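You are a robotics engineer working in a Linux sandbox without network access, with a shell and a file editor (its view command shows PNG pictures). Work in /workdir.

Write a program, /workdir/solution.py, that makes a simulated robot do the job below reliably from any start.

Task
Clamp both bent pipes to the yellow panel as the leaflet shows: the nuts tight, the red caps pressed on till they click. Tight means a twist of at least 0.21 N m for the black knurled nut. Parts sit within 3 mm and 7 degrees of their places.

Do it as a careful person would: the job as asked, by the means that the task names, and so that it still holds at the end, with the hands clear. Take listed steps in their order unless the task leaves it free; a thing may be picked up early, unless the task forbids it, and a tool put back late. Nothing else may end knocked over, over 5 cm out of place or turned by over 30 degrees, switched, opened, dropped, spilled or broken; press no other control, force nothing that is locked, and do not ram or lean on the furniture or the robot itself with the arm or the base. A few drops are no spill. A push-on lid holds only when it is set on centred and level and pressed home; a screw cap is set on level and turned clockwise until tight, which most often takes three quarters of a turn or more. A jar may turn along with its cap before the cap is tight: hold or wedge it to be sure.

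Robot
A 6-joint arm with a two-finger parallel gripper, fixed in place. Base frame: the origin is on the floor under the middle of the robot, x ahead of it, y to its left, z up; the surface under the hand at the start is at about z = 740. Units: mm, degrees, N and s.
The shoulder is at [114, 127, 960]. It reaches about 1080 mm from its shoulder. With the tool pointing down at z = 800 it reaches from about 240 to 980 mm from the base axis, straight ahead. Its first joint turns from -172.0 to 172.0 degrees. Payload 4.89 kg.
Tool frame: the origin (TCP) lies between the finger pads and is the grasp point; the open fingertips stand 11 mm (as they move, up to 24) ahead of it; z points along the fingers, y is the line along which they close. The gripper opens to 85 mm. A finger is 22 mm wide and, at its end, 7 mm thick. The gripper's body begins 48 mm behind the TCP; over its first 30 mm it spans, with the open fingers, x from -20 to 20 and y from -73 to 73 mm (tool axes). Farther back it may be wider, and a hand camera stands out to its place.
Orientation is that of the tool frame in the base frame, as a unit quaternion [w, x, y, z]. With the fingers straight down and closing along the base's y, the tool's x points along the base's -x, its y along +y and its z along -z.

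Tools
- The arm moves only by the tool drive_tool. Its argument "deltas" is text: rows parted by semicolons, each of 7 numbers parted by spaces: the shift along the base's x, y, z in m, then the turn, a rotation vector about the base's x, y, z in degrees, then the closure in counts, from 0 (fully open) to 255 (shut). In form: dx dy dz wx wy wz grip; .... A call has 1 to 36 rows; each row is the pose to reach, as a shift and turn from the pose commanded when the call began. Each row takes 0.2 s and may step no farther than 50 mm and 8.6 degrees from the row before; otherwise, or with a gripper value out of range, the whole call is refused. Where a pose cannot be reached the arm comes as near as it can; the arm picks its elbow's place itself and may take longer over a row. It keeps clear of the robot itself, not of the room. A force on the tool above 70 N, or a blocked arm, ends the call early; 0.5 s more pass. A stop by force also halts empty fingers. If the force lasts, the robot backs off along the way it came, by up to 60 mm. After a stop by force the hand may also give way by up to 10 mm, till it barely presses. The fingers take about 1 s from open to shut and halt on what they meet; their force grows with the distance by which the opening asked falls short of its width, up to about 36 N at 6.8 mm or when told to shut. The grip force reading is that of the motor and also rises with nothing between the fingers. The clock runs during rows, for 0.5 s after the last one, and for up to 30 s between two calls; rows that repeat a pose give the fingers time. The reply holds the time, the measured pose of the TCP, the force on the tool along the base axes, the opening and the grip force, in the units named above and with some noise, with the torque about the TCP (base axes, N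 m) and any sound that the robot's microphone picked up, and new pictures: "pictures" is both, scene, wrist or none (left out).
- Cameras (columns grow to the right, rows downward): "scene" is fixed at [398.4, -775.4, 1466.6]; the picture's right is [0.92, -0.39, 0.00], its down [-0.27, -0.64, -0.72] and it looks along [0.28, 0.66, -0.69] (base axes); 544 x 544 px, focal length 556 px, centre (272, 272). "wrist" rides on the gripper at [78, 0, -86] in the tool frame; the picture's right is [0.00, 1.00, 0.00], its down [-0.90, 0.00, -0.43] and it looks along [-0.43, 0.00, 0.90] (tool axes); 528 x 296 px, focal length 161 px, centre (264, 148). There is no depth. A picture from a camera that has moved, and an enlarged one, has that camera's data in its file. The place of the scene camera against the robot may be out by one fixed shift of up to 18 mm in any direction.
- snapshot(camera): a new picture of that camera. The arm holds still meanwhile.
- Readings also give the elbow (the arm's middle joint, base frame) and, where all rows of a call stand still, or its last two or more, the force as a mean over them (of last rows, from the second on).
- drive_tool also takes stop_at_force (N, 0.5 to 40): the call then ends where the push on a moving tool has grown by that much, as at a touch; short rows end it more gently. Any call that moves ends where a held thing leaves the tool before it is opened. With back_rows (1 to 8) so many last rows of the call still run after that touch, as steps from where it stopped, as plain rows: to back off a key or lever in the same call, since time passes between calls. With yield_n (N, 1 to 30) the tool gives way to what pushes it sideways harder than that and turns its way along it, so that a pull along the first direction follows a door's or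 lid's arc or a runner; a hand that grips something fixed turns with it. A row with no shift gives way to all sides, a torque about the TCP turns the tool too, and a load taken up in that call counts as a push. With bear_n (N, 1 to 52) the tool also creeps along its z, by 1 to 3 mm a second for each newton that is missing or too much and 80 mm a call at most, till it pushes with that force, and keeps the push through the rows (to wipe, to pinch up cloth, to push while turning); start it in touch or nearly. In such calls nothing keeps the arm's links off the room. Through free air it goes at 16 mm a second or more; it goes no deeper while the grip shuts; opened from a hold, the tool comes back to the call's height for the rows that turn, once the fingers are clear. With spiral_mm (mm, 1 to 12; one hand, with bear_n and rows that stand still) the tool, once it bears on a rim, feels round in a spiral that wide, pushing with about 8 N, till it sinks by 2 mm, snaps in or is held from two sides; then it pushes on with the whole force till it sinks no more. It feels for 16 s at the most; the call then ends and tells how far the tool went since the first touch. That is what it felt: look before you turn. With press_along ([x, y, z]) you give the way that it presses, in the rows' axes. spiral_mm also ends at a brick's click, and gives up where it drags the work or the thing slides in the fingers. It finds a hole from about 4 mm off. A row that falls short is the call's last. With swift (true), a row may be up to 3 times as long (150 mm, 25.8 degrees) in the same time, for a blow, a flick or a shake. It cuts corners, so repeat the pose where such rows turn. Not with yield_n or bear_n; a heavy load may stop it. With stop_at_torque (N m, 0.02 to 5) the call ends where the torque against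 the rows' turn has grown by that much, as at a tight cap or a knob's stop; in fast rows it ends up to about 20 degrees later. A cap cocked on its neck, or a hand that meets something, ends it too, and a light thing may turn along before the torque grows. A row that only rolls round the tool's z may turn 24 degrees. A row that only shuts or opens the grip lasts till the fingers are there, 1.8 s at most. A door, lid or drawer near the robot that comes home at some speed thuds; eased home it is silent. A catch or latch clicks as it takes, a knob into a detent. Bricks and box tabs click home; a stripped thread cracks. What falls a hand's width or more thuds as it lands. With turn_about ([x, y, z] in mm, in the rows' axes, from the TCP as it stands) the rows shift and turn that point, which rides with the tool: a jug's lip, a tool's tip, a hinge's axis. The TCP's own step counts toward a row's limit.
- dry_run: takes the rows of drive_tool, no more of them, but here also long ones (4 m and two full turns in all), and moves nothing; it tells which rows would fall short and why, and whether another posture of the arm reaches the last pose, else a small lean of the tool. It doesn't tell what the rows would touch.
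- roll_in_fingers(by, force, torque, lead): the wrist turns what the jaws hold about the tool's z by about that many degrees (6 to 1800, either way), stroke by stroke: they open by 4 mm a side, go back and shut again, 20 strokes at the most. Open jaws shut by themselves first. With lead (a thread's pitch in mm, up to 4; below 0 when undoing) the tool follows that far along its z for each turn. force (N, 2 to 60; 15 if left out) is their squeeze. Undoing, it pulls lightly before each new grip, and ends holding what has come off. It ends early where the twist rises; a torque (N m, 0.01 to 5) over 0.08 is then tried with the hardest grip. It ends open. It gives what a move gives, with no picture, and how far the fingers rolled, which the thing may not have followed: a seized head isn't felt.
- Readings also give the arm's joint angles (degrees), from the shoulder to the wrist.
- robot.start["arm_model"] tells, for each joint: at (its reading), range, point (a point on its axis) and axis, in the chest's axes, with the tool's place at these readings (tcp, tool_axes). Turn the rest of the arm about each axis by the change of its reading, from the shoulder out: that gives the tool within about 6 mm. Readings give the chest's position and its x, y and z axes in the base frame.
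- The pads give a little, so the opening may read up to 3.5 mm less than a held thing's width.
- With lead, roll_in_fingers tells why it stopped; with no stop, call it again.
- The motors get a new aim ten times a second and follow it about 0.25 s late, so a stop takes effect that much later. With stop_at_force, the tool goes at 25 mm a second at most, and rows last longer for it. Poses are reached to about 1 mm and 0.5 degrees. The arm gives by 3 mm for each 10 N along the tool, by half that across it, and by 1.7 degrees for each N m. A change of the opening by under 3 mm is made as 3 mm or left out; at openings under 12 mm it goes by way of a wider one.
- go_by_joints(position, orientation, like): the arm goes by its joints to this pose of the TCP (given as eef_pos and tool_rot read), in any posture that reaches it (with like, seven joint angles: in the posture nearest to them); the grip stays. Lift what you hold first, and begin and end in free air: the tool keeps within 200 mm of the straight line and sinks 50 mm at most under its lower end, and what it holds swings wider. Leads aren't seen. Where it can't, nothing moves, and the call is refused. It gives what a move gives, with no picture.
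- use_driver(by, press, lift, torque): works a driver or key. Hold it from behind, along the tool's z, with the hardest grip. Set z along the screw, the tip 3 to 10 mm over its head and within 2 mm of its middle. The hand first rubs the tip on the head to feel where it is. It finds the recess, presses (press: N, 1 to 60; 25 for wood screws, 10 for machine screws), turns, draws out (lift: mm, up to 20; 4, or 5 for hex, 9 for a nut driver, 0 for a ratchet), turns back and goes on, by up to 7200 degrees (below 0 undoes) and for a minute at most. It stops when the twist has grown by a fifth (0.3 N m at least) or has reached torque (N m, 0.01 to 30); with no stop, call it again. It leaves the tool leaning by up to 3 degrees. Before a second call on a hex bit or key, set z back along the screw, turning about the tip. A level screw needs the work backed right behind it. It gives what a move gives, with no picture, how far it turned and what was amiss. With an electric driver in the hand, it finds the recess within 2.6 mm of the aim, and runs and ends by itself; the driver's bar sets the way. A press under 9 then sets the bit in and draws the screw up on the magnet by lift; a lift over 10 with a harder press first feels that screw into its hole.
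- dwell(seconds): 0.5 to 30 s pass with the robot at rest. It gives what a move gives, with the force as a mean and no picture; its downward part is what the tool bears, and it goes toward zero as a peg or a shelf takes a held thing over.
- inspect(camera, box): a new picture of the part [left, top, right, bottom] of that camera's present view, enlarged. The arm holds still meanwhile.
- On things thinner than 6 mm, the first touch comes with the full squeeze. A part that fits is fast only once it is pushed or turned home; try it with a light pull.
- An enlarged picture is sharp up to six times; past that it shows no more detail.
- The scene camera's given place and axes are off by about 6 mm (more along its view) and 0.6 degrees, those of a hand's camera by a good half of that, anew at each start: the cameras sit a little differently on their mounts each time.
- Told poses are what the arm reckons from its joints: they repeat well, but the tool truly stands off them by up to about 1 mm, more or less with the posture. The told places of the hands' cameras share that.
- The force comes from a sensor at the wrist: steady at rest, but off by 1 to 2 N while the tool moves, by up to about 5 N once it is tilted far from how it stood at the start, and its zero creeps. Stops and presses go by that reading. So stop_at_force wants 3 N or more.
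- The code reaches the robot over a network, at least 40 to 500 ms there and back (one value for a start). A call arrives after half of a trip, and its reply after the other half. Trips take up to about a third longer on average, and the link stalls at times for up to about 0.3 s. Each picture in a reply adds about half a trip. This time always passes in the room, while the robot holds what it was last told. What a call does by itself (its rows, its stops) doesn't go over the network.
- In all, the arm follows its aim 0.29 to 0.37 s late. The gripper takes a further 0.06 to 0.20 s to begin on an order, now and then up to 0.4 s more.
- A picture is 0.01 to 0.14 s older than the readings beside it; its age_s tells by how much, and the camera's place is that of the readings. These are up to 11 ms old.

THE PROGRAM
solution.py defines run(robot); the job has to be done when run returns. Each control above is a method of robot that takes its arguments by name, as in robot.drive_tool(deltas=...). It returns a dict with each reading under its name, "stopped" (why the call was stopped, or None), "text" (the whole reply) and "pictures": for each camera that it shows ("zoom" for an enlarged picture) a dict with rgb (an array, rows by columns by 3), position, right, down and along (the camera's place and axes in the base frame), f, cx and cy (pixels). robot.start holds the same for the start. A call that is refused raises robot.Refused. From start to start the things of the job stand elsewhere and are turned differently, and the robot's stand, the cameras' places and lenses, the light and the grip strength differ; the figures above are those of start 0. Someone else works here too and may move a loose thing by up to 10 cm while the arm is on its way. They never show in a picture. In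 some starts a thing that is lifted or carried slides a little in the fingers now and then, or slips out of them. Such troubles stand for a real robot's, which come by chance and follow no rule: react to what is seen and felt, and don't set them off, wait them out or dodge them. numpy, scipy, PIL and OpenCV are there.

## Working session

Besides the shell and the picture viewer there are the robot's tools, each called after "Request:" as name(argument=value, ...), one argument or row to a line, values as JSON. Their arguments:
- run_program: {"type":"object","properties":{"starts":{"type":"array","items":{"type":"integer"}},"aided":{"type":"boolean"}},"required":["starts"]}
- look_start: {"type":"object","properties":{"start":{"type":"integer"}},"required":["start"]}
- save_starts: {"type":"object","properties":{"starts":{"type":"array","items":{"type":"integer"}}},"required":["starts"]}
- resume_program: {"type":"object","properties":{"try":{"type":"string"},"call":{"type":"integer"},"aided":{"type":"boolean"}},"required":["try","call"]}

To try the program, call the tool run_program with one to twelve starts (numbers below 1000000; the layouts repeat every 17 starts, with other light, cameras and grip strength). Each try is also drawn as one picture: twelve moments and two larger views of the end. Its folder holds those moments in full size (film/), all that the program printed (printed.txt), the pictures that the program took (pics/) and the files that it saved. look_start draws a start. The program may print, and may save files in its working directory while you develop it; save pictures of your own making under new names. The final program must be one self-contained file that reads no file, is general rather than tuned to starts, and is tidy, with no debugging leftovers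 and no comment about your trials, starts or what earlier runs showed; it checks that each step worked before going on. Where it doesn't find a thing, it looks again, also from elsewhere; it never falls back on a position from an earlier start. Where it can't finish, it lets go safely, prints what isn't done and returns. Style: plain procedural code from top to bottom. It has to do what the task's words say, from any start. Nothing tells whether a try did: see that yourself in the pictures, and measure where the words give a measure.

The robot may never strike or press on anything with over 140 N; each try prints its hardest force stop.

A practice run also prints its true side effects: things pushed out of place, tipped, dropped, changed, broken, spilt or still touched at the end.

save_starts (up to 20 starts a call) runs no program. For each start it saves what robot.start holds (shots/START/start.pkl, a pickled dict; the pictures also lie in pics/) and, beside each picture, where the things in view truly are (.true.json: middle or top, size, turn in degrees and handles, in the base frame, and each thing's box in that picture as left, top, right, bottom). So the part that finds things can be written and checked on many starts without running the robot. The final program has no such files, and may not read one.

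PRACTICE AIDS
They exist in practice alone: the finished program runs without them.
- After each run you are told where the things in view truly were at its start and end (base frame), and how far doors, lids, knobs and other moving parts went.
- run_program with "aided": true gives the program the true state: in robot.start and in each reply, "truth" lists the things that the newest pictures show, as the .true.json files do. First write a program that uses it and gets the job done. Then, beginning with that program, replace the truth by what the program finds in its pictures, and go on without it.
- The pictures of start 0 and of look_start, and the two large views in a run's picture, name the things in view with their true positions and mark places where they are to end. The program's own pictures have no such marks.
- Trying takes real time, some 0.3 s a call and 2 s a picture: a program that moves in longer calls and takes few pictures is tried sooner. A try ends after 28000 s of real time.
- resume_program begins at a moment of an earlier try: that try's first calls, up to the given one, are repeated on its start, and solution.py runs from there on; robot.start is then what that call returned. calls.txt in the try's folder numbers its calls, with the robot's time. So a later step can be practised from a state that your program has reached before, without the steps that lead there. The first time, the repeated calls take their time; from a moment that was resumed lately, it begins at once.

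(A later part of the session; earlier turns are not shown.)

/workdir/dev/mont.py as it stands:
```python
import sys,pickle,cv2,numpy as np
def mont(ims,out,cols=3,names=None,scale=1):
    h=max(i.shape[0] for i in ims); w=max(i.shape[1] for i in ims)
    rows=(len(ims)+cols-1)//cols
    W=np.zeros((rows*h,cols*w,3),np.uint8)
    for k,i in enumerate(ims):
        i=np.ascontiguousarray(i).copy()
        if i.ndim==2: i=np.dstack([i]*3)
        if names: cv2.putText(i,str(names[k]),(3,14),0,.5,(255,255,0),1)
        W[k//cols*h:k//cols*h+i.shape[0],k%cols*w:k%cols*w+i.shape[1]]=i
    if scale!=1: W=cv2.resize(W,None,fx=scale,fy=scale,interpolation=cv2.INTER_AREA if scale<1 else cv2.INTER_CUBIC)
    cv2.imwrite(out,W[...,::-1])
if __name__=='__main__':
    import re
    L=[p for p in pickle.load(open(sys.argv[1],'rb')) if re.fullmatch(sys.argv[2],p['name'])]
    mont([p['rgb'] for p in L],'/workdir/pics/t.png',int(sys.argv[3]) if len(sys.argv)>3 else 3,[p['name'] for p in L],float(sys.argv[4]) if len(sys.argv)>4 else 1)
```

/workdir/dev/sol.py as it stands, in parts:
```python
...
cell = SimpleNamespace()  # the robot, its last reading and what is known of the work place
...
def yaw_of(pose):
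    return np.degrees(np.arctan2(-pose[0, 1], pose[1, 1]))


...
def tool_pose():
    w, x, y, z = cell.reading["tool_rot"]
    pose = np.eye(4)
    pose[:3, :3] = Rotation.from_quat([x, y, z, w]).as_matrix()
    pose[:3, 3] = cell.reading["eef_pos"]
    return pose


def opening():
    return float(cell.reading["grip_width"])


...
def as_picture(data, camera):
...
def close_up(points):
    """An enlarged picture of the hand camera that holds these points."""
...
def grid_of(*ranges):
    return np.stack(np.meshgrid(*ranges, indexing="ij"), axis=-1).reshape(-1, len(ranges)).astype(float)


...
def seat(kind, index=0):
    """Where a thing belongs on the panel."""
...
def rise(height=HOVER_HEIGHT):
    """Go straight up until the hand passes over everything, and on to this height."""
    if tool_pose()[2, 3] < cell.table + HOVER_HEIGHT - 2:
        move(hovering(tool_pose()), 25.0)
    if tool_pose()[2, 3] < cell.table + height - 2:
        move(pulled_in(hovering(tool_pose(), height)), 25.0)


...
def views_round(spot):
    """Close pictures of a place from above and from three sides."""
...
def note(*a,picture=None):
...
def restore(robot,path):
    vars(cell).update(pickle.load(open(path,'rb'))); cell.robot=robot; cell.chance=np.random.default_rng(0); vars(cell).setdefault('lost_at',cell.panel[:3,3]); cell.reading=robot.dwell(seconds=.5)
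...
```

```bash
cd /workdir && cat src/f_fit.py src/g_job.py; cat dev/build.py dev/notes.py
```

```text
# ---------------------------------------------------------------- seating things

def work_in(home, across, span, gripped=True):
    """Bear on a thing and drag it to and fro until it drops into its seat.

    The tool touches the thing, and stands at home once that is seated. The seats have sharp rims,
    on which a straight push does not centre anything. Gives the number of drags, or None if they fail."""
    shove((0, 0, -min(above_of(home), TUBE_RADIUS) - BEARING_DEPTH))
    twists = iter([0.0, 0.8, -1.6, 2.4, -3.2] + [1.6, -1.6] * 20)
    offset, step, lowest, drags = 0.0, 1.2, above_of(home), 0
    log = [above_of(home)]  # DEV
    while drags < 30 and above_of(home) > 0.6 + 0.03 * drags:
        twist = 0.0
        if above_of(home) > lowest + 0.6 or offset * np.sign(step) >= span:
            step, lowest, twist = -step, above_of(home), next(twists)
            log.append("R")  # DEV
        lowest = min(lowest, above_of(home))
        offset, drags = offset + step, drags + 1
        shove(step * across, twist)
        log.append(above_of(home))  # DEV
    seated = above_of(home) < 1.5
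    if gripped and drags:
        shove(-offset * across)
    note("work in", seated, offset, " ".join(x if x == "R" else "%.1f" % x for x in log), "end %.1f" % above_of(home))  # DEV
    shove((0, 0, BEARING_DEPTH / 2))
    return drags if seated else None


def pointing_at(spot, width):
    """The tool pose with the fingertips on either side of this spot along its y, the handier way round."""
    poses = [spot @ frame(z=tip_length(width), yaw=yaw) @ POINTING_DOWN for yaw in (0, 180)]
    return min(poses, key=lambda pose: abs(arm_posture(pose).roll))


def touch(spot, width):
    """Set the fingertips on top of something; gives the tool's pose if it were level with the spot."""
    home = pointing_at(spot, width)
    come_down(raised(home, -4), width)
    return home


def excess_height(kind, index):
    """How much too high a part on a stud stands, by touch."""
    home = touch(seat(kind, index) @ frame(z=SIZES[kind][2], yaw=90), 16 if kind == "nut" else 38)
    return above_of(home)


def slip_over(plan, entry):
    """Lower the held part over the stud or tube that it meets so far above its goal.

    Gives the tool's pose with the part as low as the fingers can take it, or None if it finds no way in."""
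    home = plan.goal @ inverse(plan.grip.held)
    short = 6.0 if plan.thing.kind == "plate" and plan.grip.width > PLATE_SIZE[1] else 0.0
    for force in (5, 6, 8):
        feel(raised(home, short or -3), force)
        note("down", plan.thing.kind, tool_pose()[:3, 3] - home[:3, 3], "entry", entry, cell.reading["ft_force"])  # DEV
        if not holding(plan.grip):
            return None
        if not 9 < above_of(home) < entry - 2.5:
            break
    if above_of(home) > entry - 2.5:
        drive([np.zeros(6)] * 2, bear_n=8, spiral_mm=4, press_along=[0, 0, -1])
        note("spiral", tool_pose()[:3, 3] - home[:3, 3], cell.reading["ft_force"], cell.reading["stopped"])  # DEV
        shove((0, 0, 1))
        if above_of(home) > entry - 2.5:
            return None
        home[:2, 3] = tool_pose()[:2, 3]
    return raised(home, short) if holding(plan.grip) else None


def catching_way(kind, index):
    """The level direction in which a part may catch on the rims of its seat."""
    return seat(kind, index)[:3, 0 if kind == "upper" else 1]


def reseat(kind, index):
    """Square a clamp half, with its plate if it has one, and work it down again."""
    half = "upper" if kind == "plate" else kind
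    length = HALF_SIZE[0]
    home = pointing_at(seat(half, index) @ frame(z=7, yaw=90), length)
    come_down(home, length + 20)
    set_opening(0)
    set_opening(length + 20)
    excess = excess_height(kind, index)
    note("RESEAT", kind, index, excess)  # DEV
    if excess > SEATED:
        come_down(home, length + FINGER_PLAY)
        set_opening(0)
        work_in(raised(tool_pose(), -excess), catching_way(half, index), 4.5)
        set_opening(length + RELEASE_PLAY)


def make_sure_of(kind, index):
    """Feel that a clamp half or plate is down on its seat, and seat it again if it is not."""
    for allowed in (SEATED, SEATED, 1.5 * SEATED, 2 * SEATED, 2 * SEATED):
        excess = excess_height(kind, index)
        note("excess", kind, index, excess)  # DEV
        if excess < -3:
            break
        if excess < allowed:
            return
        reseat(kind, index)
    raise Failed(f"the {NAMES[kind]} is not down on its seat")


# ---------------------------------------------------------------- the steps of the leaflet

def set_on(kind, goal, tip):
    """Fetch a part and lower it over the stud or tube whose tip is at this height; it is still held then."""
    gap = tip - goal[2, 3]
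    entry = gap - (PLATE_SIZE[2] - PLATE_SHEET if kind == "plate" else 0)
    for _ in range(6):
        plan = fetch(kind, goal)
        home = slip_over(plan, entry) if bring(plan, gap + 6) else None
        if home is not None:
            cell.fitted.append(SimpleNamespace(kind=kind, pose=goal))
            return home
        if not put_back():
            take_stock()
    raise Failed(f"a {NAMES[kind]} does not go on")


def fit_clamp_part(kind, index):
    if kind == "plate":
        make_sure_of("upper", index)
    home = set_on(kind, seat(kind, index), cell.panel[2, 3] + STUD_TOP)
    if kind != "plate" or above_of(home) > 1.2:
        work_in(home, catching_way(kind, index), 4.5)
    let_go()
    make_sure_of(kind, index)


def lay_pipe(plan):
    """Lay the held pipe onto the lower halves, or only shift it there; false if it does not get there."""
    grip = plan.grip
    if apart(plan.thing.pose, plan.goal) < 15:
        move(raised(plan.goal, plan.thing.pose[2, 3] - plan.goal[2, 3] + 1) @ inverse(grip.held), 3.0)
    elif carry(plan.goal):
        move(raised(plan.goal, 55) @ inverse(grip.held), 20.0)
        measure_pipe_in_hand(plan.thing.kind, grip)
        move(raised(plan.goal, 48) @ inverse(grip.held))
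    home = plan.goal @ inverse(grip.held)
    if holding(grip):
        feel(raised(home, -4), 4)
    note("pipe down", tool_pose()[:3, 3] - home[:3, 3], cell.reading["ft_force"], opening())  # DEV
    if not holding(grip) or above_of(home) > 12:
        return False
    let_go()
    return True


def bed_pipe(kind):
    """Work the pipe into its three grooves with the fingertips, until it lies deep in all of them."""
    deep = 0
    for index in (2, 0, 1) * 3:
        outward = GROOVE_OFFSET * (1 if kind == "outer" else -1) * (-1 if STUDS[index][1] < 0 else 1)
        crown = seat("upper", index) @ frame(outward, 0, TUBE_RADIUS)
        drags = work_in(touch(crown, 20), crown[:3, 0], 10, gripped=False)
        deep = 0 if drags is None else 1 if drags else deep + 1
        if deep == 3:
            break
    rise()
    return deep > 0


def fit_pipe(kind, _):
    goal = seat(kind)
    for allowed in (2.3, 2.6, 3.0, 3.0, 3.5, 4.0, 4.0):
        plan = fetch(kind, goal)
        lying = measure_pipe(kind, goal) if lay_pipe(plan) else None
        if lying is None:
            if not put_back():
                take_stock()
            continue
        marks = np.vstack([pipe_ends(kind), (0, 0, 0)])
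        misses = (carried(lying, marks) - carried(goal, marks))[:, :2]
        note("pipe lies", kind, misses.ravel(), lying[2, 3] - goal[2, 3], yaw_of(lying) - yaw_of(goal))  # DEV
        if max(np.abs(misses[:2]).max(), abs(misses[2, 1]) / 1.3) < allowed:
            if bed_pipe(kind):
                cell.fitted.append(SimpleNamespace(kind=kind, pose=goal))
                return
            lying = measure_pipe(kind, goal)
        if lying is not None:
            cell.loose.append(SimpleNamespace(kind=kind, pose=lying))
    raise Failed(f"the {NAMES[kind]} does not go into its grooves")


def twist_on():
    """Grip the nut hard and turn it on bit by bit; gives the greatest twist that it stood, in N m."""
    slack = cell.reading["ft_torque"][2]
    set_opening(0)
    twists = [0.0]
    while len(twists) < 25 and max(twists) < TWIST_WANTED:
        drive([[0, 0, 0, 0, 0, -1.5]])
        twists.append(cell.reading["ft_torque"][2] - slack)
    note("twist", max(twists), slack, np.array(twists), cell.reading["grasp_force"])  # DEV
    set_opening(NUT_SIZE[0] + FINGER_PLAY)
    return max(twists)


def roll(home, degrees, torque):
    """Screw the nut on or off with the fingers at this pose; true if the twist rose to the torque."""
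    move(home)
    cell.reading = cell.robot.roll_in_fingers(by=degrees, force=20, torque=torque, lead=np.sign(degrees) * THREAD_PITCH)
    stopped = cell.reading["stopped"]
    note("rolled", cell.reading.get("fingers rolled"), stopped, cell.reading.get("heard"), tool_pose()[:3, 3] - home[:3, 3])  # DEV
    set_opening(NUT_SIZE[0] + FINGER_PLAY)
    return bool(stopped)


def tighten(index):
    """Screw the nut down until it is both tight and low on its plate."""
    home = pointing_at(seat("nut", index) @ frame(z=7), NUT_SIZE[0])
    stopped = False
    for _ in range(6):
        height = excess_height("nut", index)
        note("nut height", index, height)  # DEV
        come_down(home, NUT_SIZE[0] + FINGER_PLAY)
        if height < 2 and twist_on() >= TWIST_NEEDED:
            return
        if height >= 2 and stopped:
            roll(home, -540, 1.0)
            reseat("plate", index)
            stopped = False
        else:
            stopped = any(roll(home, 1080, 0.2) for _ in range(3))
    raise Failed("a nut does not come tight")


def fit_nut(kind, index):
    make_sure_of("plate", index)
    set_on(kind, seat(kind, index), cell.panel[2, 3] + STUD_TOP)
    let_go()
    tighten(index)


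def check_nut(_, index):
    tighten(index)


def fit_cap(kind, index):
    goal = seat(kind, index)
    mouth = visit_mouth(goal[:3, 3] + (0, 0, CAP_DEPTH), 2.0)
    if mouth is None:
        raise Failed("a pipe's end is not where it belongs")
    goal[:2, 3] = mouth[:2]
    cell.snaps = 0
    set_on(kind, goal, goal[2, 3] + CAP_DEPTH)
    let_go()
    home = touch(goal @ frame(z=CAP_SIZE[2]), 0)
    note("cap touched", above_of(home), cell.snaps)  # DEV
    while not cell.snaps and cell.reading["ft_force"][2] < CAP_FORCE and above_of(home) > -3:
        shove((0, 0, -1.5))
    note("cap pressed", above_of(home), cell.snaps, cell.reading["ft_force"])  # DEV
    shove((0, 0, -1.5))
    rise()
    if not cell.snaps:
        raise Failed("a cap does not click")


def withdraw():
    """Set down whatever is still held, and take the open hand clear of the work."""
    try:
        put_back()
        set_opening(FULL_OPENING)
        travel(viewpoint(*cell.panel[:2, 3] - (60, 0), cell.table + 350))
    except (Failed, cell.robot.Refused) as trouble:
        print(f"The hand could not be taken right away: {trouble}.")
        set_opening(FULL_OPENING)


def run(robot):
    begin(robot)
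    studs = (2, 0, 1)
    steps = ([(fit_clamp_part, "lower", index) for index in studs]
             + [(fit_pipe, kind, 0) for kind in ("outer", "inner")]
             + [(fit_clamp_part, kind, index) for kind in ("upper", "plate") for index in studs]
             + [(fit_nut, "nut", index) for index in studs]
             + [(check_nut, "nut", index) for index in studs[:2]]
             + [(fit_cap, "cap", index) for index in range(4)])
    try:
        calibrate()
        _, cell.loose = survey()
        note("found", sorted(thing.kind for thing in cell.loose), cell.panel[:3, 3], yaw_of(cell.panel))  # DEV
        while steps:
            step, kind, index = steps[0]
            checkpoint(len(steps), kind, index)  # DEV
            step(kind, index)
            steps.pop(0)
        print("Both pipes are clamped, the nuts are tight and the caps have clicked.")
    except (Failed, robot.Refused) as trouble:
        print(f"Stopped: {trouble}.")
        left = Counter(NAMES[kind] for step, kind, _ in steps if step is not check_nut)
        print("Not done: " + ", ".join(f"{count} x {name}" for name, count in left.items()) + ".")
    withdraw()
# build.py            -> dev/sol.py only
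# build.py dev        -> solution.py with notes
# build.py final      -> solution.py without
# build.py RUN LEFT   -> solution.py that resumes RUN at the step with LEFT steps left
import glob,sys,re
s=''.join(open(f).read() for f in sorted(glob.glob('/workdir/src/[a-z]_*.py')))
dev=s+open('/workdir/dev/notes.py').read()
open('/workdir/dev/sol.py','w').write(dev)
a=sys.argv[1:]
if a==['dev']: open('/workdir/solution.py','w').write(dev)
elif a==['final']: open('/workdir/solution.py','w').write(''.join(l for l in s.splitlines(True) if not l.rstrip().endswith('# DEV')))
elif a:
    d=glob.glob('/workdir/runs/'+a[0]+'*')[0]; left=int(a[1]); stop=int(a[2]) if len(a)>2 else 0
    dev=dev.replace('    begin(robot)\n    studs','    restore(robot,"%s/s%02d.state")\n    studs'%(d,left)).replace('        calibrate()\n        _, cell.loose = survey()\n','        steps=steps[-%d:len(steps)-%d]\n'%(left,stop)).replace('checkpoint(len(steps),','checkpoint(len(steps)+%d,'%stop)
    open('/workdir/solution.py','w').write(dev)
    t=re.search(r'== STEP %d .* t=([\d.]+)'%left,open(d+'/printed.txt').read()).group(1)
    print(d.split('/')[-1],[l for l in open(d+'/calls.txt') if ' %s s'%t in l])


import pickle
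np.set_printoptions(precision=2,suppress=True,linewidth=200)
_count=[0]
def note(*a,picture=None):
    tag=''
    if picture is not None:
        p,outline,pose=picture; _count[0]+=1; tag='[n%03d]'%_count[0]
        raw=np.clip(p.image+.5,0,255).astype(np.uint8); im=raw.copy()
        if outline is not None:
            E=visible_outline(p,outline,pose)
            for u,v in project(p,carried(pose,E[:,:3])): cv2.circle(im,(int((u-.5)*16),int((v-.5)*16)),13,(255,0,255),-1,cv2.LINE_AA,4)
        cv2.imwrite('n%03d_%s.jpg'%(_count[0],'_'.join(str(x) for x in a[:2] if isinstance(x,str)).replace(' ','')),im[...,::-1])
        q=SimpleNamespace(**vars(p)); q.image=raw
        pickle.dump(dict(p=q,pose=pose,mounts=cell.mounts,args=a),open('n%03d.pkl'%_count[0],'wb'))
    print('%6.1f'%cell.reading['t'],*['%.2f'%x if isinstance(x,(float,np.floating)) else str(x) for x in a],tag,flush=True)
def checkpoint(left,kind,index):
    d={k:v for k,v in vars(cell).items() if k not in('robot',)}
    pickle.dump(d,open('s%02d.state'%left,'wb')); print('== STEP',left,kind,index,'t=%.1f'%cell.reading['t'],flush=True)
def restore(robot,path):
    vars(cell).update(pickle.load(open(path,'rb'))); cell.robot=robot; cell.chance=np.random.default_rng(0); vars(cell).setdefault('lost_at',cell.panel[:3,3]); cell.reading=robot.dwell(seconds=.5)
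def slim(P): return [SimpleNamespace(**{**vars(p),'image':np.clip(p.image+.5,0,255).astype(np.uint8)}) for p in P]
def dump(name,P,**kw):
    pickle.dump(dict(pics=slim(P),cell={k:v for k,v in vars(cell).items() if k not in('robot','start','first_view','reading','chance')},**kw),open(name,'wb'))
_ex=[0,None]
def dump_views(P,spot,kinds):
    if P is not _ex[1]: _ex[0]+=1; _ex[1]=P; dump('ex%02d.pkl'%_ex[0],P,spot=spot,kinds=kinds); print('   ex%02d'%_ex[0])
```

```bash
cd /workdir && python3 dev/build.py dev && python3 -c "import ast;ast.parse(open('solution.py').read())" && python3 -m pyflakes solution.py 2>/dev/null | head; cat dev/x_drop.py; ls dev runs | head -150
```

```text
def slim(P): return [SimpleNamespace(**{**vars(p),'image':np.clip(p.image+.5,0,255).astype(np.uint8)}) for p in P]
def dump(name,P,**kw):
    pickle.dump(dict(pics=slim(P),cell={k:v for k,v in vars(cell).items() if k not in('robot','start','first_view','reading')},**kw),open(name,'wb'))
def drop_all(rng,things,place):
    drops=[]
    for th in things:
        try:
            plan=best_plan([th],raised(th.pose,0))
            if plan is None or not take(plan): note('skip',th.kind); rise(); continue
            rise()
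            ar=obstacles()
            for _ in range(300):
                x,y,z=place(th,drops)
                tool=frame(x,y,z,rng.uniform(-90,90),rng.choice([rng.uniform(-35,60),rng.uniform(45,62)]))@POINTING_DOWN
                if np.isfinite(tool_cost(tool,85,ar)) and clearance(tool,85,ar)>25: break
            travel(hovering(tool,max(145,z-cell.table))); move(tool)
            set_opening(85); cell.in_hand=None; drops.append((th.kind,tool[:3,3]))
            note('dropped',th.kind,carried(inverse(cell.panel),tool[:3,3]),tilt_of(tool)); rise()
        except Failed as e: note('FAILED',e); rise(); set_opening(85); cell.in_hand=None
    return drops
def collect(drops):
    P=overview(0); dump('over.pkl',P,drops=drops); n=0
    for kinds in (('lower','upper'),('cap',),('plate','nut')):
        mine=[d for d in drops if d[0] in kinds]
        if not mine: continue
        cell.lost_at=cell.panel[:3,3]; S=stray_spots(P,kinds[0])
        for sp in S[:len(mine)+2]:
            try:
                V=views_round(sp); n+=1; dump('ex%02d.pkl'%n,V,spot=sp,kinds=kinds); note('views',n,kinds,carried(inverse(cell.panel),sp),len(V))
            except Failed as e: note('FAILED',e)
def run(robot):
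    begin(robot); calibrate(); survey(); rng=np.random.default_rng(int(robot.start['eef_pos'][0]*10+cell.panel[0,3]*10))
    things=[t for t in cell.loose if t.kind not in PIPES]; rng.shuffle(things)
    def place(th,drops):
        while True:
            p=carried(cell.panel,(rng.uniform(-170,90),rng.uniform(-480,480) if rng.random()<.75 else rng.uniform(-150,150),rng.uniform(70,150)))
            if all(np.hypot(*(p-d[1])[:2])>55 for d in drops) and all(np.hypot(*(p[:2]-t.pose[:2,3]))>70 for t in cell.loose if t.kind not in PIPES): return p
    collect(drop_all(rng,things,place))
dev:
__pycache__
a1.py
a10.py
a2.py
a3.py
a4.py
a5.py
a6.py
a7.py
a8.py
a9.py
build.py
dbg.py
e1.pkl
e2.pkl
fit.py
h.pkl
h2.pkl
head.py
mont.py
mv.py
notes.py
nv.py
off.py
p1.pkl
pm.py
sol.py
sv
t1.py
t10.py
t11.py
t12.py
t13.py
t2.py
t3.py
t4.py
t5.py
t6.py
t7.py
t8.py
t9.py
top.py
u1.py
u2.py
u3.py
u4.py
u5.py
u6.py
u7.py
u8.py
u9.py
v1.py
v2.py
v3.py
x_drop.py
x_fold.py

runs:
001_start0
003_start0
004_start0
005_start0
006_start0
006_start2
006_start6
007_start0
007_start1
007_start2
007_start3
007_start4
007_start5
007_start6
007_start7
007_start8
008_start10
008_start11
008_start12
008_start13
008_start14
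008_start15
008_start16
008_start9
009_start0
010_start0
011_start17
011_start18
011_start19
011_start20
011_start21
011_start22
011_start23
011_start24
011_start25
012_start26
012_start27
012_start28
012_start29
012_start30
012_start31
012_start32
012_start33
013_start0
014_start0
015_start0
016_start0
017_start0
018_start0
019_start0
020_start0
021_start0
022_start0
023_start0
024_start0
025_start0
026_start0
027_start0
028_start0
029_start0
030_start0
031_start0
032_start0
033_start0
034_start0
035_start0
036_start0
037_start0
038_start0
039_start35
039_start36
039_start37
039_start38
040_start35
041_start36
042_start39
042_start40
043_start39
043_start41
043_start42
043_start43
044_start43
044_start44
044_start45
044_start46
044_start47
044_start48
044_start49
044_start50
045_start45
046_start51
```

Request:
run_program(
  starts=[43],
)

```text
start 43: the program ran to its end; ended at 463 s after 293 calls; force stops 0; side effects: none; picture: runs/050_start43/film.png
truly, at the start (base frame, mm): 
truly, at the end (base frame, mm): 
lower 0.68 [-0.53 -0.38  3.47] [ 0.05  0.13 -0.03] [n005]
 119.5 down lower [-0.07 -0.28 -0.96] entry 50.50 [0.3, 0.0, -0.1] 
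 120.7 work in True 0.00 -1.0 end -1.0 
 130.2 excess lower 0 -0.47 
== STEP 18 lower 1 t=130.2
 135.9 look lower 0.85 0.86 [ 0.04 -0.02] [n006]
 143.9 gripped lower 56.00 lean 0.00 56.10 31.90 [0.1, 0.2, 0.5] [646.67 154.38 765.01] 
 150.8 in hand lower 0.79 [-0.46 -0.73 -0.01] [-0.02 -1.05  0.01] 56.10 [n007]
 155.4 down lower [0.49 0.11 0.2 ] entry 50.50 [-0.2, 0.1, 0.5] 
 156.5 work in True 0.00 0.1 end 0.1 
 167.4 excess lower 1 -0.47 
== STEP 17 outer 0 t=167.4
 175.5 mouth 1.00 [ 0.24 -1.32  0.  ] [n008]
 183.8 mouth 1.00 [-0.46 -1.58  0.  ] [n009]
 190.1 mouth 1.00 [0.43 0.11 0.  ] [n010]
 197.2 gripped outer 15.00 lean 0.00 15.20 32.90 [-0.5, -0.4, 0.3] [759.24 169.56 798.02] 
 209.8 in hand outer 0.54 1.50 [-0.2  -0.06 -0.53] [1.87 0.95 1.51] [n011]
 214.2 pipe down [-0.2  -0.04  1.2 ] [-0.4, -0.2, -1.4] 15.20 
 223.4 mouth 1.00 [ 0.39 -0.77 -1.63] [n012]
 226.8 mouth 1.00 [ 0.23 -0.77 -2.86] [n013]
 226.8 pipe lies outer [ 0.39 -0.77  0.23 -0.77  0.31 -0.92] -2.25 -0.05 
 245.4 work in True -8.40 2.6 3.3 R 3.6 3.6 3.4 3.4 2.7 2.1 1.4 0.4 end 0.4 
 258.7 work in True 0.00 -0.2 end -0.2 
 270.8 work in True 0.00 -0.2 end -0.2 
== STEP 16 inner 0 t=275.1
 280.6 mouth 1.00 [0.28 0.19 0.  ] [n014]
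 286.9 mouth 1.00 [-0.05  0.94  0.  ] [n015]
 294.1 mouth 1.00 [-0.13 -0.4   0.  ] [n016]
 301.4 gripped inner 15.00 lean 0.00 14.90 32.60 [0.2, 0.0, 0.0] [ 744.12 -408.1   802.02] 
 313.5 in hand inner 0.53 2.20 [ 1.03 -0.05 -0.19] [1.47 0.93 2.21] [n017]
 317.8 pipe down [-0.02  0.33  5.1 ] [-0.2, 0.1, -0.7] 14.90 
 327.4 mouth 1.00 [-0.93  0.01 -3.13] [n018]
 330.4 mouth 1.00 [-0.73  0.11 -3.4 ] [n019]
 330.4 pipe lies inner [-0.93  0.06 -0.73  0.06 -0.83  0.26] -3.27 0.09 
 344.9 EVENT None stopped in row 2: the held thing left the tool; the commanded pose is now the measured one [776.6 -79.5 810.3] 17.20 
 373.3 work in False 4.80 5.6 5.2 5.4 5.5 6.1 R 5.8 5.4 5.3 5.5 5.2 5.3 5.2 5.2 5.4 5.3 4.8 4.8 5.0 R 5.1 5.1 5.2 5.2 5.3 5.5 5.4 5.4 5.4 5.2 5.5 5.4 5.5 end 5.5 
 386.6 work in True 0.00 0.4 end 0.4 
 398.3 work in True 0.00 0.4 end 0.4 
 415.6 work in True 1.20 1.6 1.2 4.0 R -4.3 end -4.3 
 441.8 work in True 6.00 1.2 1.5 1.4 1.4 1.3 1.3 1.2 1.3 1.1 1.2 R 1.2 1.2 1.1 0.9 end 0.9 
Stopped: the arm does not reach its goal.
Not done: 1 x small pipe, 3 x upper clamp half, 3 x cover plate, 3 x nut, 4 x cap.
 454.4 PUT BACK False
```

```bash
cd /workdir && cat runs/050_start43/printed.txt | cut -c1-260; tail -40 runs/050_start43/calls.txt | cut -c1-220
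```

```text
  43.9 found ['cap', 'cap', 'cap', 'cap', 'inner', 'lower', 'lower', 'lower', 'nut', 'nut', 'nut', 'outer', 'plate', 'plate', 'plate', 'upper', 'upper', 'upper'] [718.48 -77.99 752.44] 0.06 
== STEP 20 lower 2 t=43.9
  56.3 look lower 0.84 0.86 [-0.47 -1.5 ] [n001]
  65.0 gripped lower 30.00 lean 0.00 30.00 32.60 [-0.3, -0.5, -0.2] [555.89 218.56 770.78] 
  72.1 in hand lower 0.81 [-0.42 -0.49  0.06] [-0.02 -0.8   0.02] 30.00 [n002]
  76.7 down lower [0.48 0.16 0.54] entry 50.50 [-0.4, -0.4, 0.5] 
  77.8 work in True 0.00 0.2 end 0.2 
  91.8 excess lower 2 -0.47 
== STEP 19 lower 0 t=91.8
 100.0 look lower 0.85 0.91 [0.12 0.84] [n003]
 107.7 gripped lower 56.00 lean 0.00 56.10 31.80 [-0.4, -0.5, -0.2] [532.84 314.42 765.01] 
 114.8 in hand lower 0.36 [ 1.16 -0.55  0.02] [ 0.04 -1.78 -0.12] 56.10 [n004]
 114.8 SLID lower 0.68 [-0.53 -0.38  3.47] [ 0.05  0.13 -0.03] [n005]
 119.5 down lower [-0.07 -0.28 -0.96] entry 50.50 [0.3, 0.0, -0.1] 
 120.7 work in True 0.00 -1.0 end -1.0 
 130.2 excess lower 0 -0.47 
== STEP 18 lower 1 t=130.2
 135.9 look lower 0.85 0.86 [ 0.04 -0.02] [n006]
 143.9 gripped lower 56.00 lean 0.00 56.10 31.90 [0.1, 0.2, 0.5] [646.67 154.38 765.01] 
 150.8 in hand lower 0.79 [-0.46 -0.73 -0.01] [-0.02 -1.05  0.01] 56.10 [n007]
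 155.4 down lower [0.49 0.11 0.2 ] entry 50.50 [-0.2, 0.1, 0.5] 
 156.5 work in True 0.00 0.1 end 0.1 
 167.4 excess lower 1 -0.47 
== STEP 17 outer 0 t=167.4
 175.5 mouth 1.00 [ 0.24 -1.32  0.  ] [n008]
 183.8 mouth 1.00 [-0.46 -1.58  0.  ] [n009]
 190.1 mouth 1.00 [0.43 0.11 0.  ] [n010]
 197.2 gripped outer 15.00 lean 0.00 15.20 32.90 [-0.5, -0.4, 0.3] [759.24 169.56 798.02] 
 209.8 in hand outer 0.54 1.50 [-0.2  -0.06 -0.53] [1.87 0.95 1.51] [n011]
 214.2 pipe down [-0.2  -0.04  1.2 ] [-0.4, -0.2, -1.4] 15.20 
 223.4 mouth 1.00 [ 0.39 -0.77 -1.63] [n012]
 226.8 mouth 1.00 [ 0.23 -0.77 -2.86] [n013]
 226.8 pipe lies outer [ 0.39 -0.77  0.23 -0.77  0.31 -0.92] -2.25 -0.05 
 245.4 work in True -8.40 2.6 3.3 R 3.6 3.6 3.4 3.4 2.7 2.1 1.4 0.4 end 0.4 
 258.7 work in True 0.00 -0.2 end -0.2 
 270.8 work in True 0.00 -0.2 end -0.2 
== STEP 16 inner 0 t=275.1
 280.6 mouth 1.00 [0.28 0.19 0.  ] [n014]
 286.9 mouth 1.00 [-0.05  0.94  0.  ] [n015]
 294.1 mouth 1.00 [-0.13 -0.4   0.  ] [n016]
 301.4 gripped inner 15.00 lean 0.00 14.90 32.60 [0.2, 0.0, 0.0] [ 744.12 -408.1   802.02] 
 313.5 in hand inner 0.53 2.20 [ 1.03 -0.05 -0.19] [1.47 0.93 2.21] [n017]
 317.8 pipe down [-0.02  0.33  5.1 ] [-0.2, 0.1, -0.7] 14.90 
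 327.4 mouth 1.00 [-0.93  0.01 -3.13] [n018]
 330.4 mouth 1.00 [-0.73  0.11 -3.4 ] [n019]
 330.4 pipe lies inner [-0.93  0.06 -0.73  0.06 -0.83  0.26] -3.27 0.09 
 344.9 EVENT None stopped in row 2: the held thing left the tool; the commanded pose is now the measured one [776.6 -79.5 810.3] 17.20 
 373.3 work in False 4.80 5.6 5.2 5.4 5.5 6.1 R 5.8 5.4 5.3 5.5 5.2 5.3 5.2 5.2 5.4 5.3 4.8 4.8 5.0 R 5.1 5.1 5.2 5.2 5.3 5.5 5.4 5.4 5.4 5.2 5.5 5.4 5.5 end 5.5 
 386.6 work in True 0.00 0.4 end 0.4 
 398.3 work in True 0.00 0.4 end 0.4 
 415.6 work in True 1.20 1.6 1.2 4.0 R -4.3 end -4.3 
 441.8 work in True 6.00 1.2 1.5 1.4 1.4 1.3 1.3 1.2 1.3 1.1 1.2 R 1.2 1.2 1.1 0.9 end 0.9 
Stopped: the arm does not reach its goal.
Not done: 1 x small pipe, 3 x upper clamp half, 3 x cover plate, 3 x nut, 4 x cap.
 454.4 PUT BACK False 
254 407.0 s drive_tool
255 408.7 s drive_tool
256 410.4 s drive_tool
257 411.5 s drive_tool
258 412.6 s drive_tool
259 413.7 s drive_tool
260 415.6 s drive_tool
261 416.6 s drive_tool
262 418.6 s drive_tool
263 419.4 s drive_tool
264 422.9 s drive_tool
265 424.6 s drive_tool
266 426.5 s drive_tool
267 427.6 s drive_tool
268 428.7 s drive_tool
269 429.8 s drive_tool
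270 430.9 s drive_tool
271 431.9 s drive_tool
272 433.0 s drive_tool
273 434.1 s drive_tool
274 435.2 s drive_tool
275 436.3 s drive_tool
276 437.4 s drive_tool
277 438.5 s drive_tool
278 439.6 s drive_tool
279 440.7 s drive_tool
280 441.8 s drive_tool
281 442.8 s drive_tool
282 444.7 s drive_tool
283 446.0 s drive_tool
284 446.9 s drive_tool
285 448.8 s drive_tool
286 450.5 s drive_tool
287 451.8 s drive_tool
288 453.1 s drive_tool
289 454.4 s drive_tool
290 456.1 s drive_tool
291 457.4 s drive_tool
292 459.3 s drive_tool
293 462.8 s drive_tool
```

View /workdir/runs/050_start43/film.png

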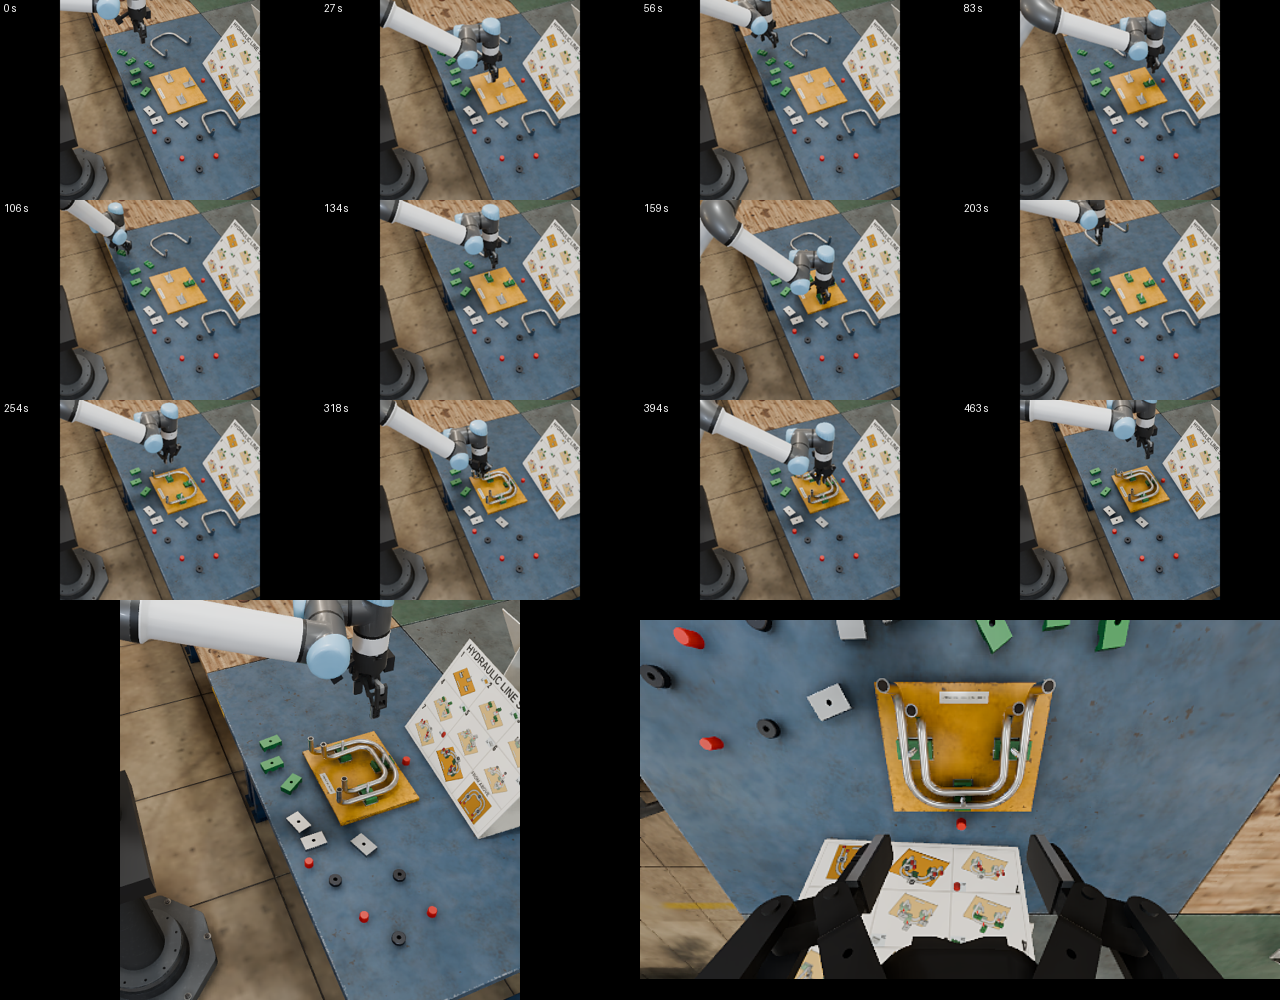

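```bash
cd /workdir && ls runs/050_start43 runs/050_start43/film; sed -n 195,256p runs/050_start43/calls.txt | tr '\n' ';'; python3 - <<'E'
from PIL import Image
import glob
fs=sorted(glob.glob('/workdir/runs/050_start43/film/*'))
print(fs)
ims=[Image.open(f) for f in fs[-5:]]
print([i.size for i in ims])
E
```

```text
runs/050_start43:
calls.txt
film
film.png
n001.pkl
n001_look_lower.jpg
n002.pkl
n002_inhand_lower.jpg
n003.pkl
n003_look_lower.jpg
n004.pkl
n004_inhand_lower.jpg
n005.pkl
n005_SLID_lower.jpg
n006.pkl
n006_look_lower.jpg
n007.pkl
n007_inhand_lower.jpg
n008.pkl
n008_mouth.jpg
n009.pkl
n009_mouth.jpg
n010.pkl
n010_mouth.jpg
n011.pkl
n011_inhand_outer.jpg
n012.pkl
n012_mouth.jpg
n013.pkl
n013_mouth.jpg
n014.pkl
n014_mouth.jpg
n015.pkl
n015_mouth.jpg
n016.pkl
n016_mouth.jpg
n017.pkl
n017_inhand_inner.jpg
n018.pkl
n018_mouth.jpg
n019.pkl
n019_mouth.jpg
pics
printed.txt
s16.state
s17.state
s18.state
s19.state
s20.state
solution.py

runs/050_start43/film:
00_0s.png
01_27s.png
02_56s.png
03_83s.png
04_106s.png
05_134s.png
06_159s.png
07_203s.png
08_254s.png
09_318s.png
10_394s.png
11_463s.png
195 327.5 s inspect;196 328.4 s drive_tool;197 330.4 s drive_tool;198 330.5 s inspect;199 332.5 s drive_tool;200 334.2 s drive_tool;201 335.9 s drive_tool;202 337.5 s drive_tool;203 338.6 s drive_tool;204 340.6 s drive_tool;205 342.3 s drive_tool;206 343.4 s drive_tool;207 344.9 s drive_tool;208 346.0 s drive_tool;209 347.1 s drive_tool;210 348.2 s drive_tool;211 349.3 s drive_tool;212 350.4 s drive_tool;213 351.5 s drive_tool;214 352.6 s drive_tool;215 353.7 s drive_tool;216 354.8 s drive_tool;217 355.9 s drive_tool;218 356.9 s drive_tool;219 358.0 s drive_tool;220 359.1 s drive_tool;221 360.2 s drive_tool;222 361.3 s drive_tool;223 362.4 s drive_tool;224 363.5 s drive_tool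;225 364.6 s drive_tool;226 365.7 s drive_tool;227 366.8 s drive_tool;228 367.9 s drive_tool;229 368.9 s drive_tool;230 370.0 s drive_tool;231 371.1 s drive_tool;232 372.2 s drive_tool;233 373.3 s drive_tool;234 374.4 s drive_tool;235 376.3 s drive_tool;236 377.6 s drive_tool;237 378.5 s drive_tool;238 382.0 s drive_tool;239 383.7 s drive_tool;240 385.5 s drive_tool;241 386.6 s drive_tool;242 387.7 s drive_tool;243 389.6 s drive_tool;244 390.9 s drive_tool;245 391.8 s drive_tool;246 393.7 s drive_tool;247 395.4 s drive_tool;248 397.2 s drive_tool;249 398.3 s drive_tool;250 399.4 s drive_tool;251 401.3 s drive_tool;252 402.6 s drive_tool;253 403.5 s drive_tool;254 407.0 s drive_tool;255 408.7 s drive_tool;256 410.4 s drive_tool;['/workdir/runs/050_start43/film/00_0s.png', '/workdir/runs/050_start43/film/01_27s.png', '/workdir/runs/050_start43/film/02_56s.png', '/workdir/runs/050_start43/film/03_83s.png', '/workdir/runs/050_start43/film/04_106s.png', '/workdir/runs/050_start43/film/05_134s.png', '/workdir/runs/050_start43/film/06_159s.png', '/workdir/runs/050_start43/film/07_203s.png', '/workdir/runs/050_start43/film/08_254s.png', '/workdir/runs/050_start43/film/09_318s.png', '/workdir/runs/050_start43/film/10_394s.png', '/workdir/runs/050_start43/film/11_463s.png']
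[(640, 400), (640, 400), (640, 400), (640, 400), (640, 400)]
```

```bash
cd /workdir && cat > dev/x_a.py <<'E'

def run(robot):
    restore(robot,'/workdir/runs/050_start43/s16.state')
    cell.closure=int(round(255-2.975*20))
    note('state',tool_pose()[:3,3],opening(),cell.reading['ft_force'],cell.reading['grasp_force'], yaw_of(tool_pose()))
    c=seat('upper',2)[:3,3]
    note('pic','a',picture=(close_up(c+grid_of((-45,45),(-45,45),(-20,25))),None,None))
    p=as_picture(robot.inspect(camera='scene',box=[230,200,350,320])['pictures']['zoom'],'scene'); note('pic','s',picture=(p,None,None))
    rise()
    for p in views_round(c): note('pic','b',picture=(p,None,None))
E
cat dev/sol.py dev/x_a.py > solution.py
```

```text
(no output)
```

Request:
resume_program(
  try="050_start43",
  call=207,
)

```text
start 43: the program ran to its end; ended at 366 s after 18 calls; force stops 0; side effects: none; picture: runs/051_start43/film.png
truly, at the start (base frame, mm): 
truly, at the end (base frame, mm): 
 346.0 state [776.4 -79.7 810.1] 20.50 [0.4, -0.1, 2.7] 0.10 -0.34 
 346.0 pic a [n001]
 346.0 pic s [n002]
 366.1 pic b [n003]
 366.1 pic b [n004]
 366.1 pic b [n005]
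 366.1 pic b [n006]
```

```bash
cd /workdir && cat dev/nv.py; python3 dev/nv.py '051*' 3 1.0 1 2 3 4 5 6
```

```text
import sys,glob,cv2
import os
if os.path.exists("/workdir/pics/t.png"): os.remove("/workdir/pics/t.png")
sys.path.insert(0,'/workdir/dev')
from mont import mont
# nv.py run cols scale n n n
d=glob.glob(f'/workdir/runs/{sys.argv[1]}')[0]
fs=[glob.glob(f'{d}/n{int(n):03d}*.jpg')[0] for n in sys.argv[4:]]
mont([cv2.imread(f)[...,::-1] for f in fs],'/workdir/pics/t.png',int(sys.argv[2]),[f.split('/')[-1][:-4] for f in fs],float(sys.argv[3]))
```

View /workdir/pics/t.png

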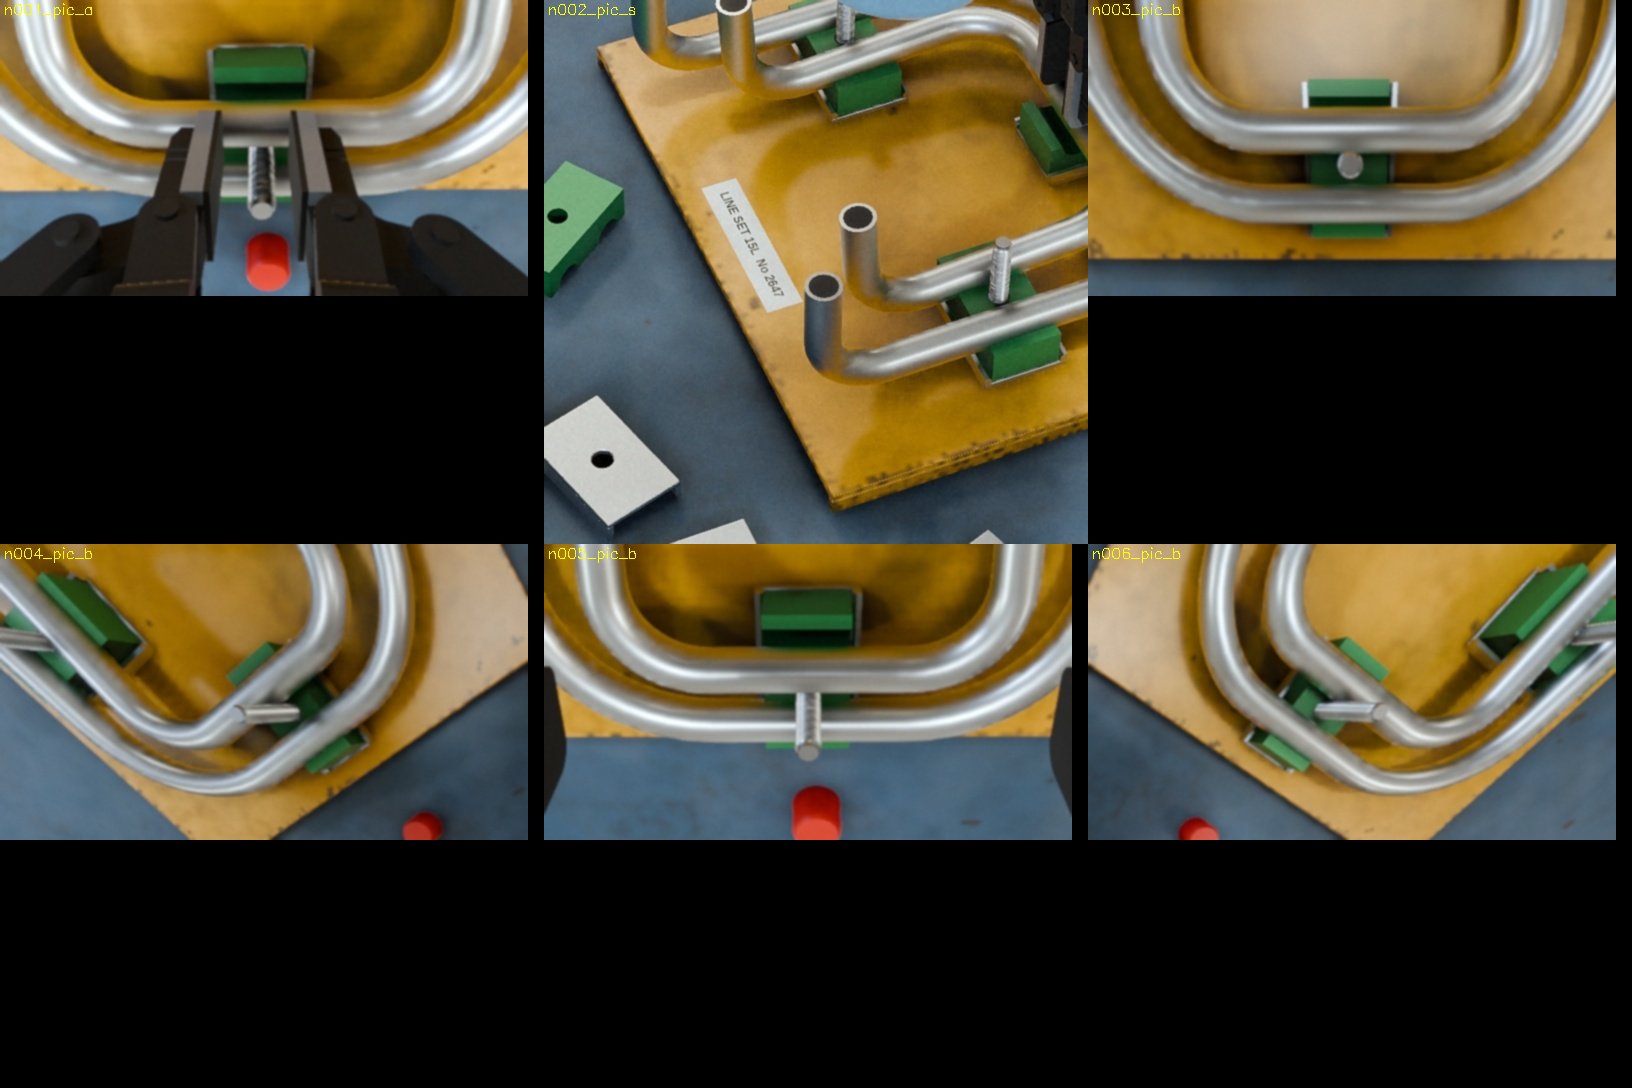

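```bash
cd /workdir && cat > dev/x_a.py <<'E'

def run(robot):
    restore(robot,'/workdir/runs/050_start43/s16.state')
    cell.closure=int(round(255-2.975*20))
    note('state',tool_pose()[:3,3],opening(),cell.reading['ft_force'],cell.reading['grasp_force'], yaw_of(tool_pose()))
    c=seat('upper',1)[:3,3]
    note('seat',c)
    note('pic','a',picture=(close_up(c+grid_of((-45,45),(-45,45),(-20,25))),None,None))
    p=as_picture(robot.inspect(camera='scene',box=[230,200,380,350])['pictures']['zoom'],'scene'); note('pic','s',picture=(p,None,None))
    rise()
    for p in views_round(c)[:2]: note('pic','b',picture=(p,None,None))
    for p in views_round(seat('upper',2)[:3,3])[:2]: note('pic','b',picture=(p,None,None))
E
cat dev/sol.py dev/x_a.py > solution.py
```

```text
(no output)
```

Request:
resume_program(
  try="050_start43",
  call=287,
)

```text
start 43: the program ran to its end; ended at 492 s after 32 calls; force stops 0; side effects: none; picture: runs/052_start43/film.png
truly, at the start (base frame, mm): 
truly, at the end (base frame, mm): 
 452.8 state [ 707.2 -142.5  829.3] 20.50 [2.2, 5.6, 19.3] 1.60 -90.00 
 452.8 seat [ 705.56 -158.01  772.74] 
 452.8 pic a [n001]
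 452.8 pic s [n002]
 472.6 pic b [n003]
 472.6 pic b [n004]
 491.9 pic b [n005]
 491.9 pic b [n006]
```

```bash
cd /workdir && python3 dev/nv.py '052*' 3 1.0 1 2 3 4 5 6
```

```text
(no output)
```

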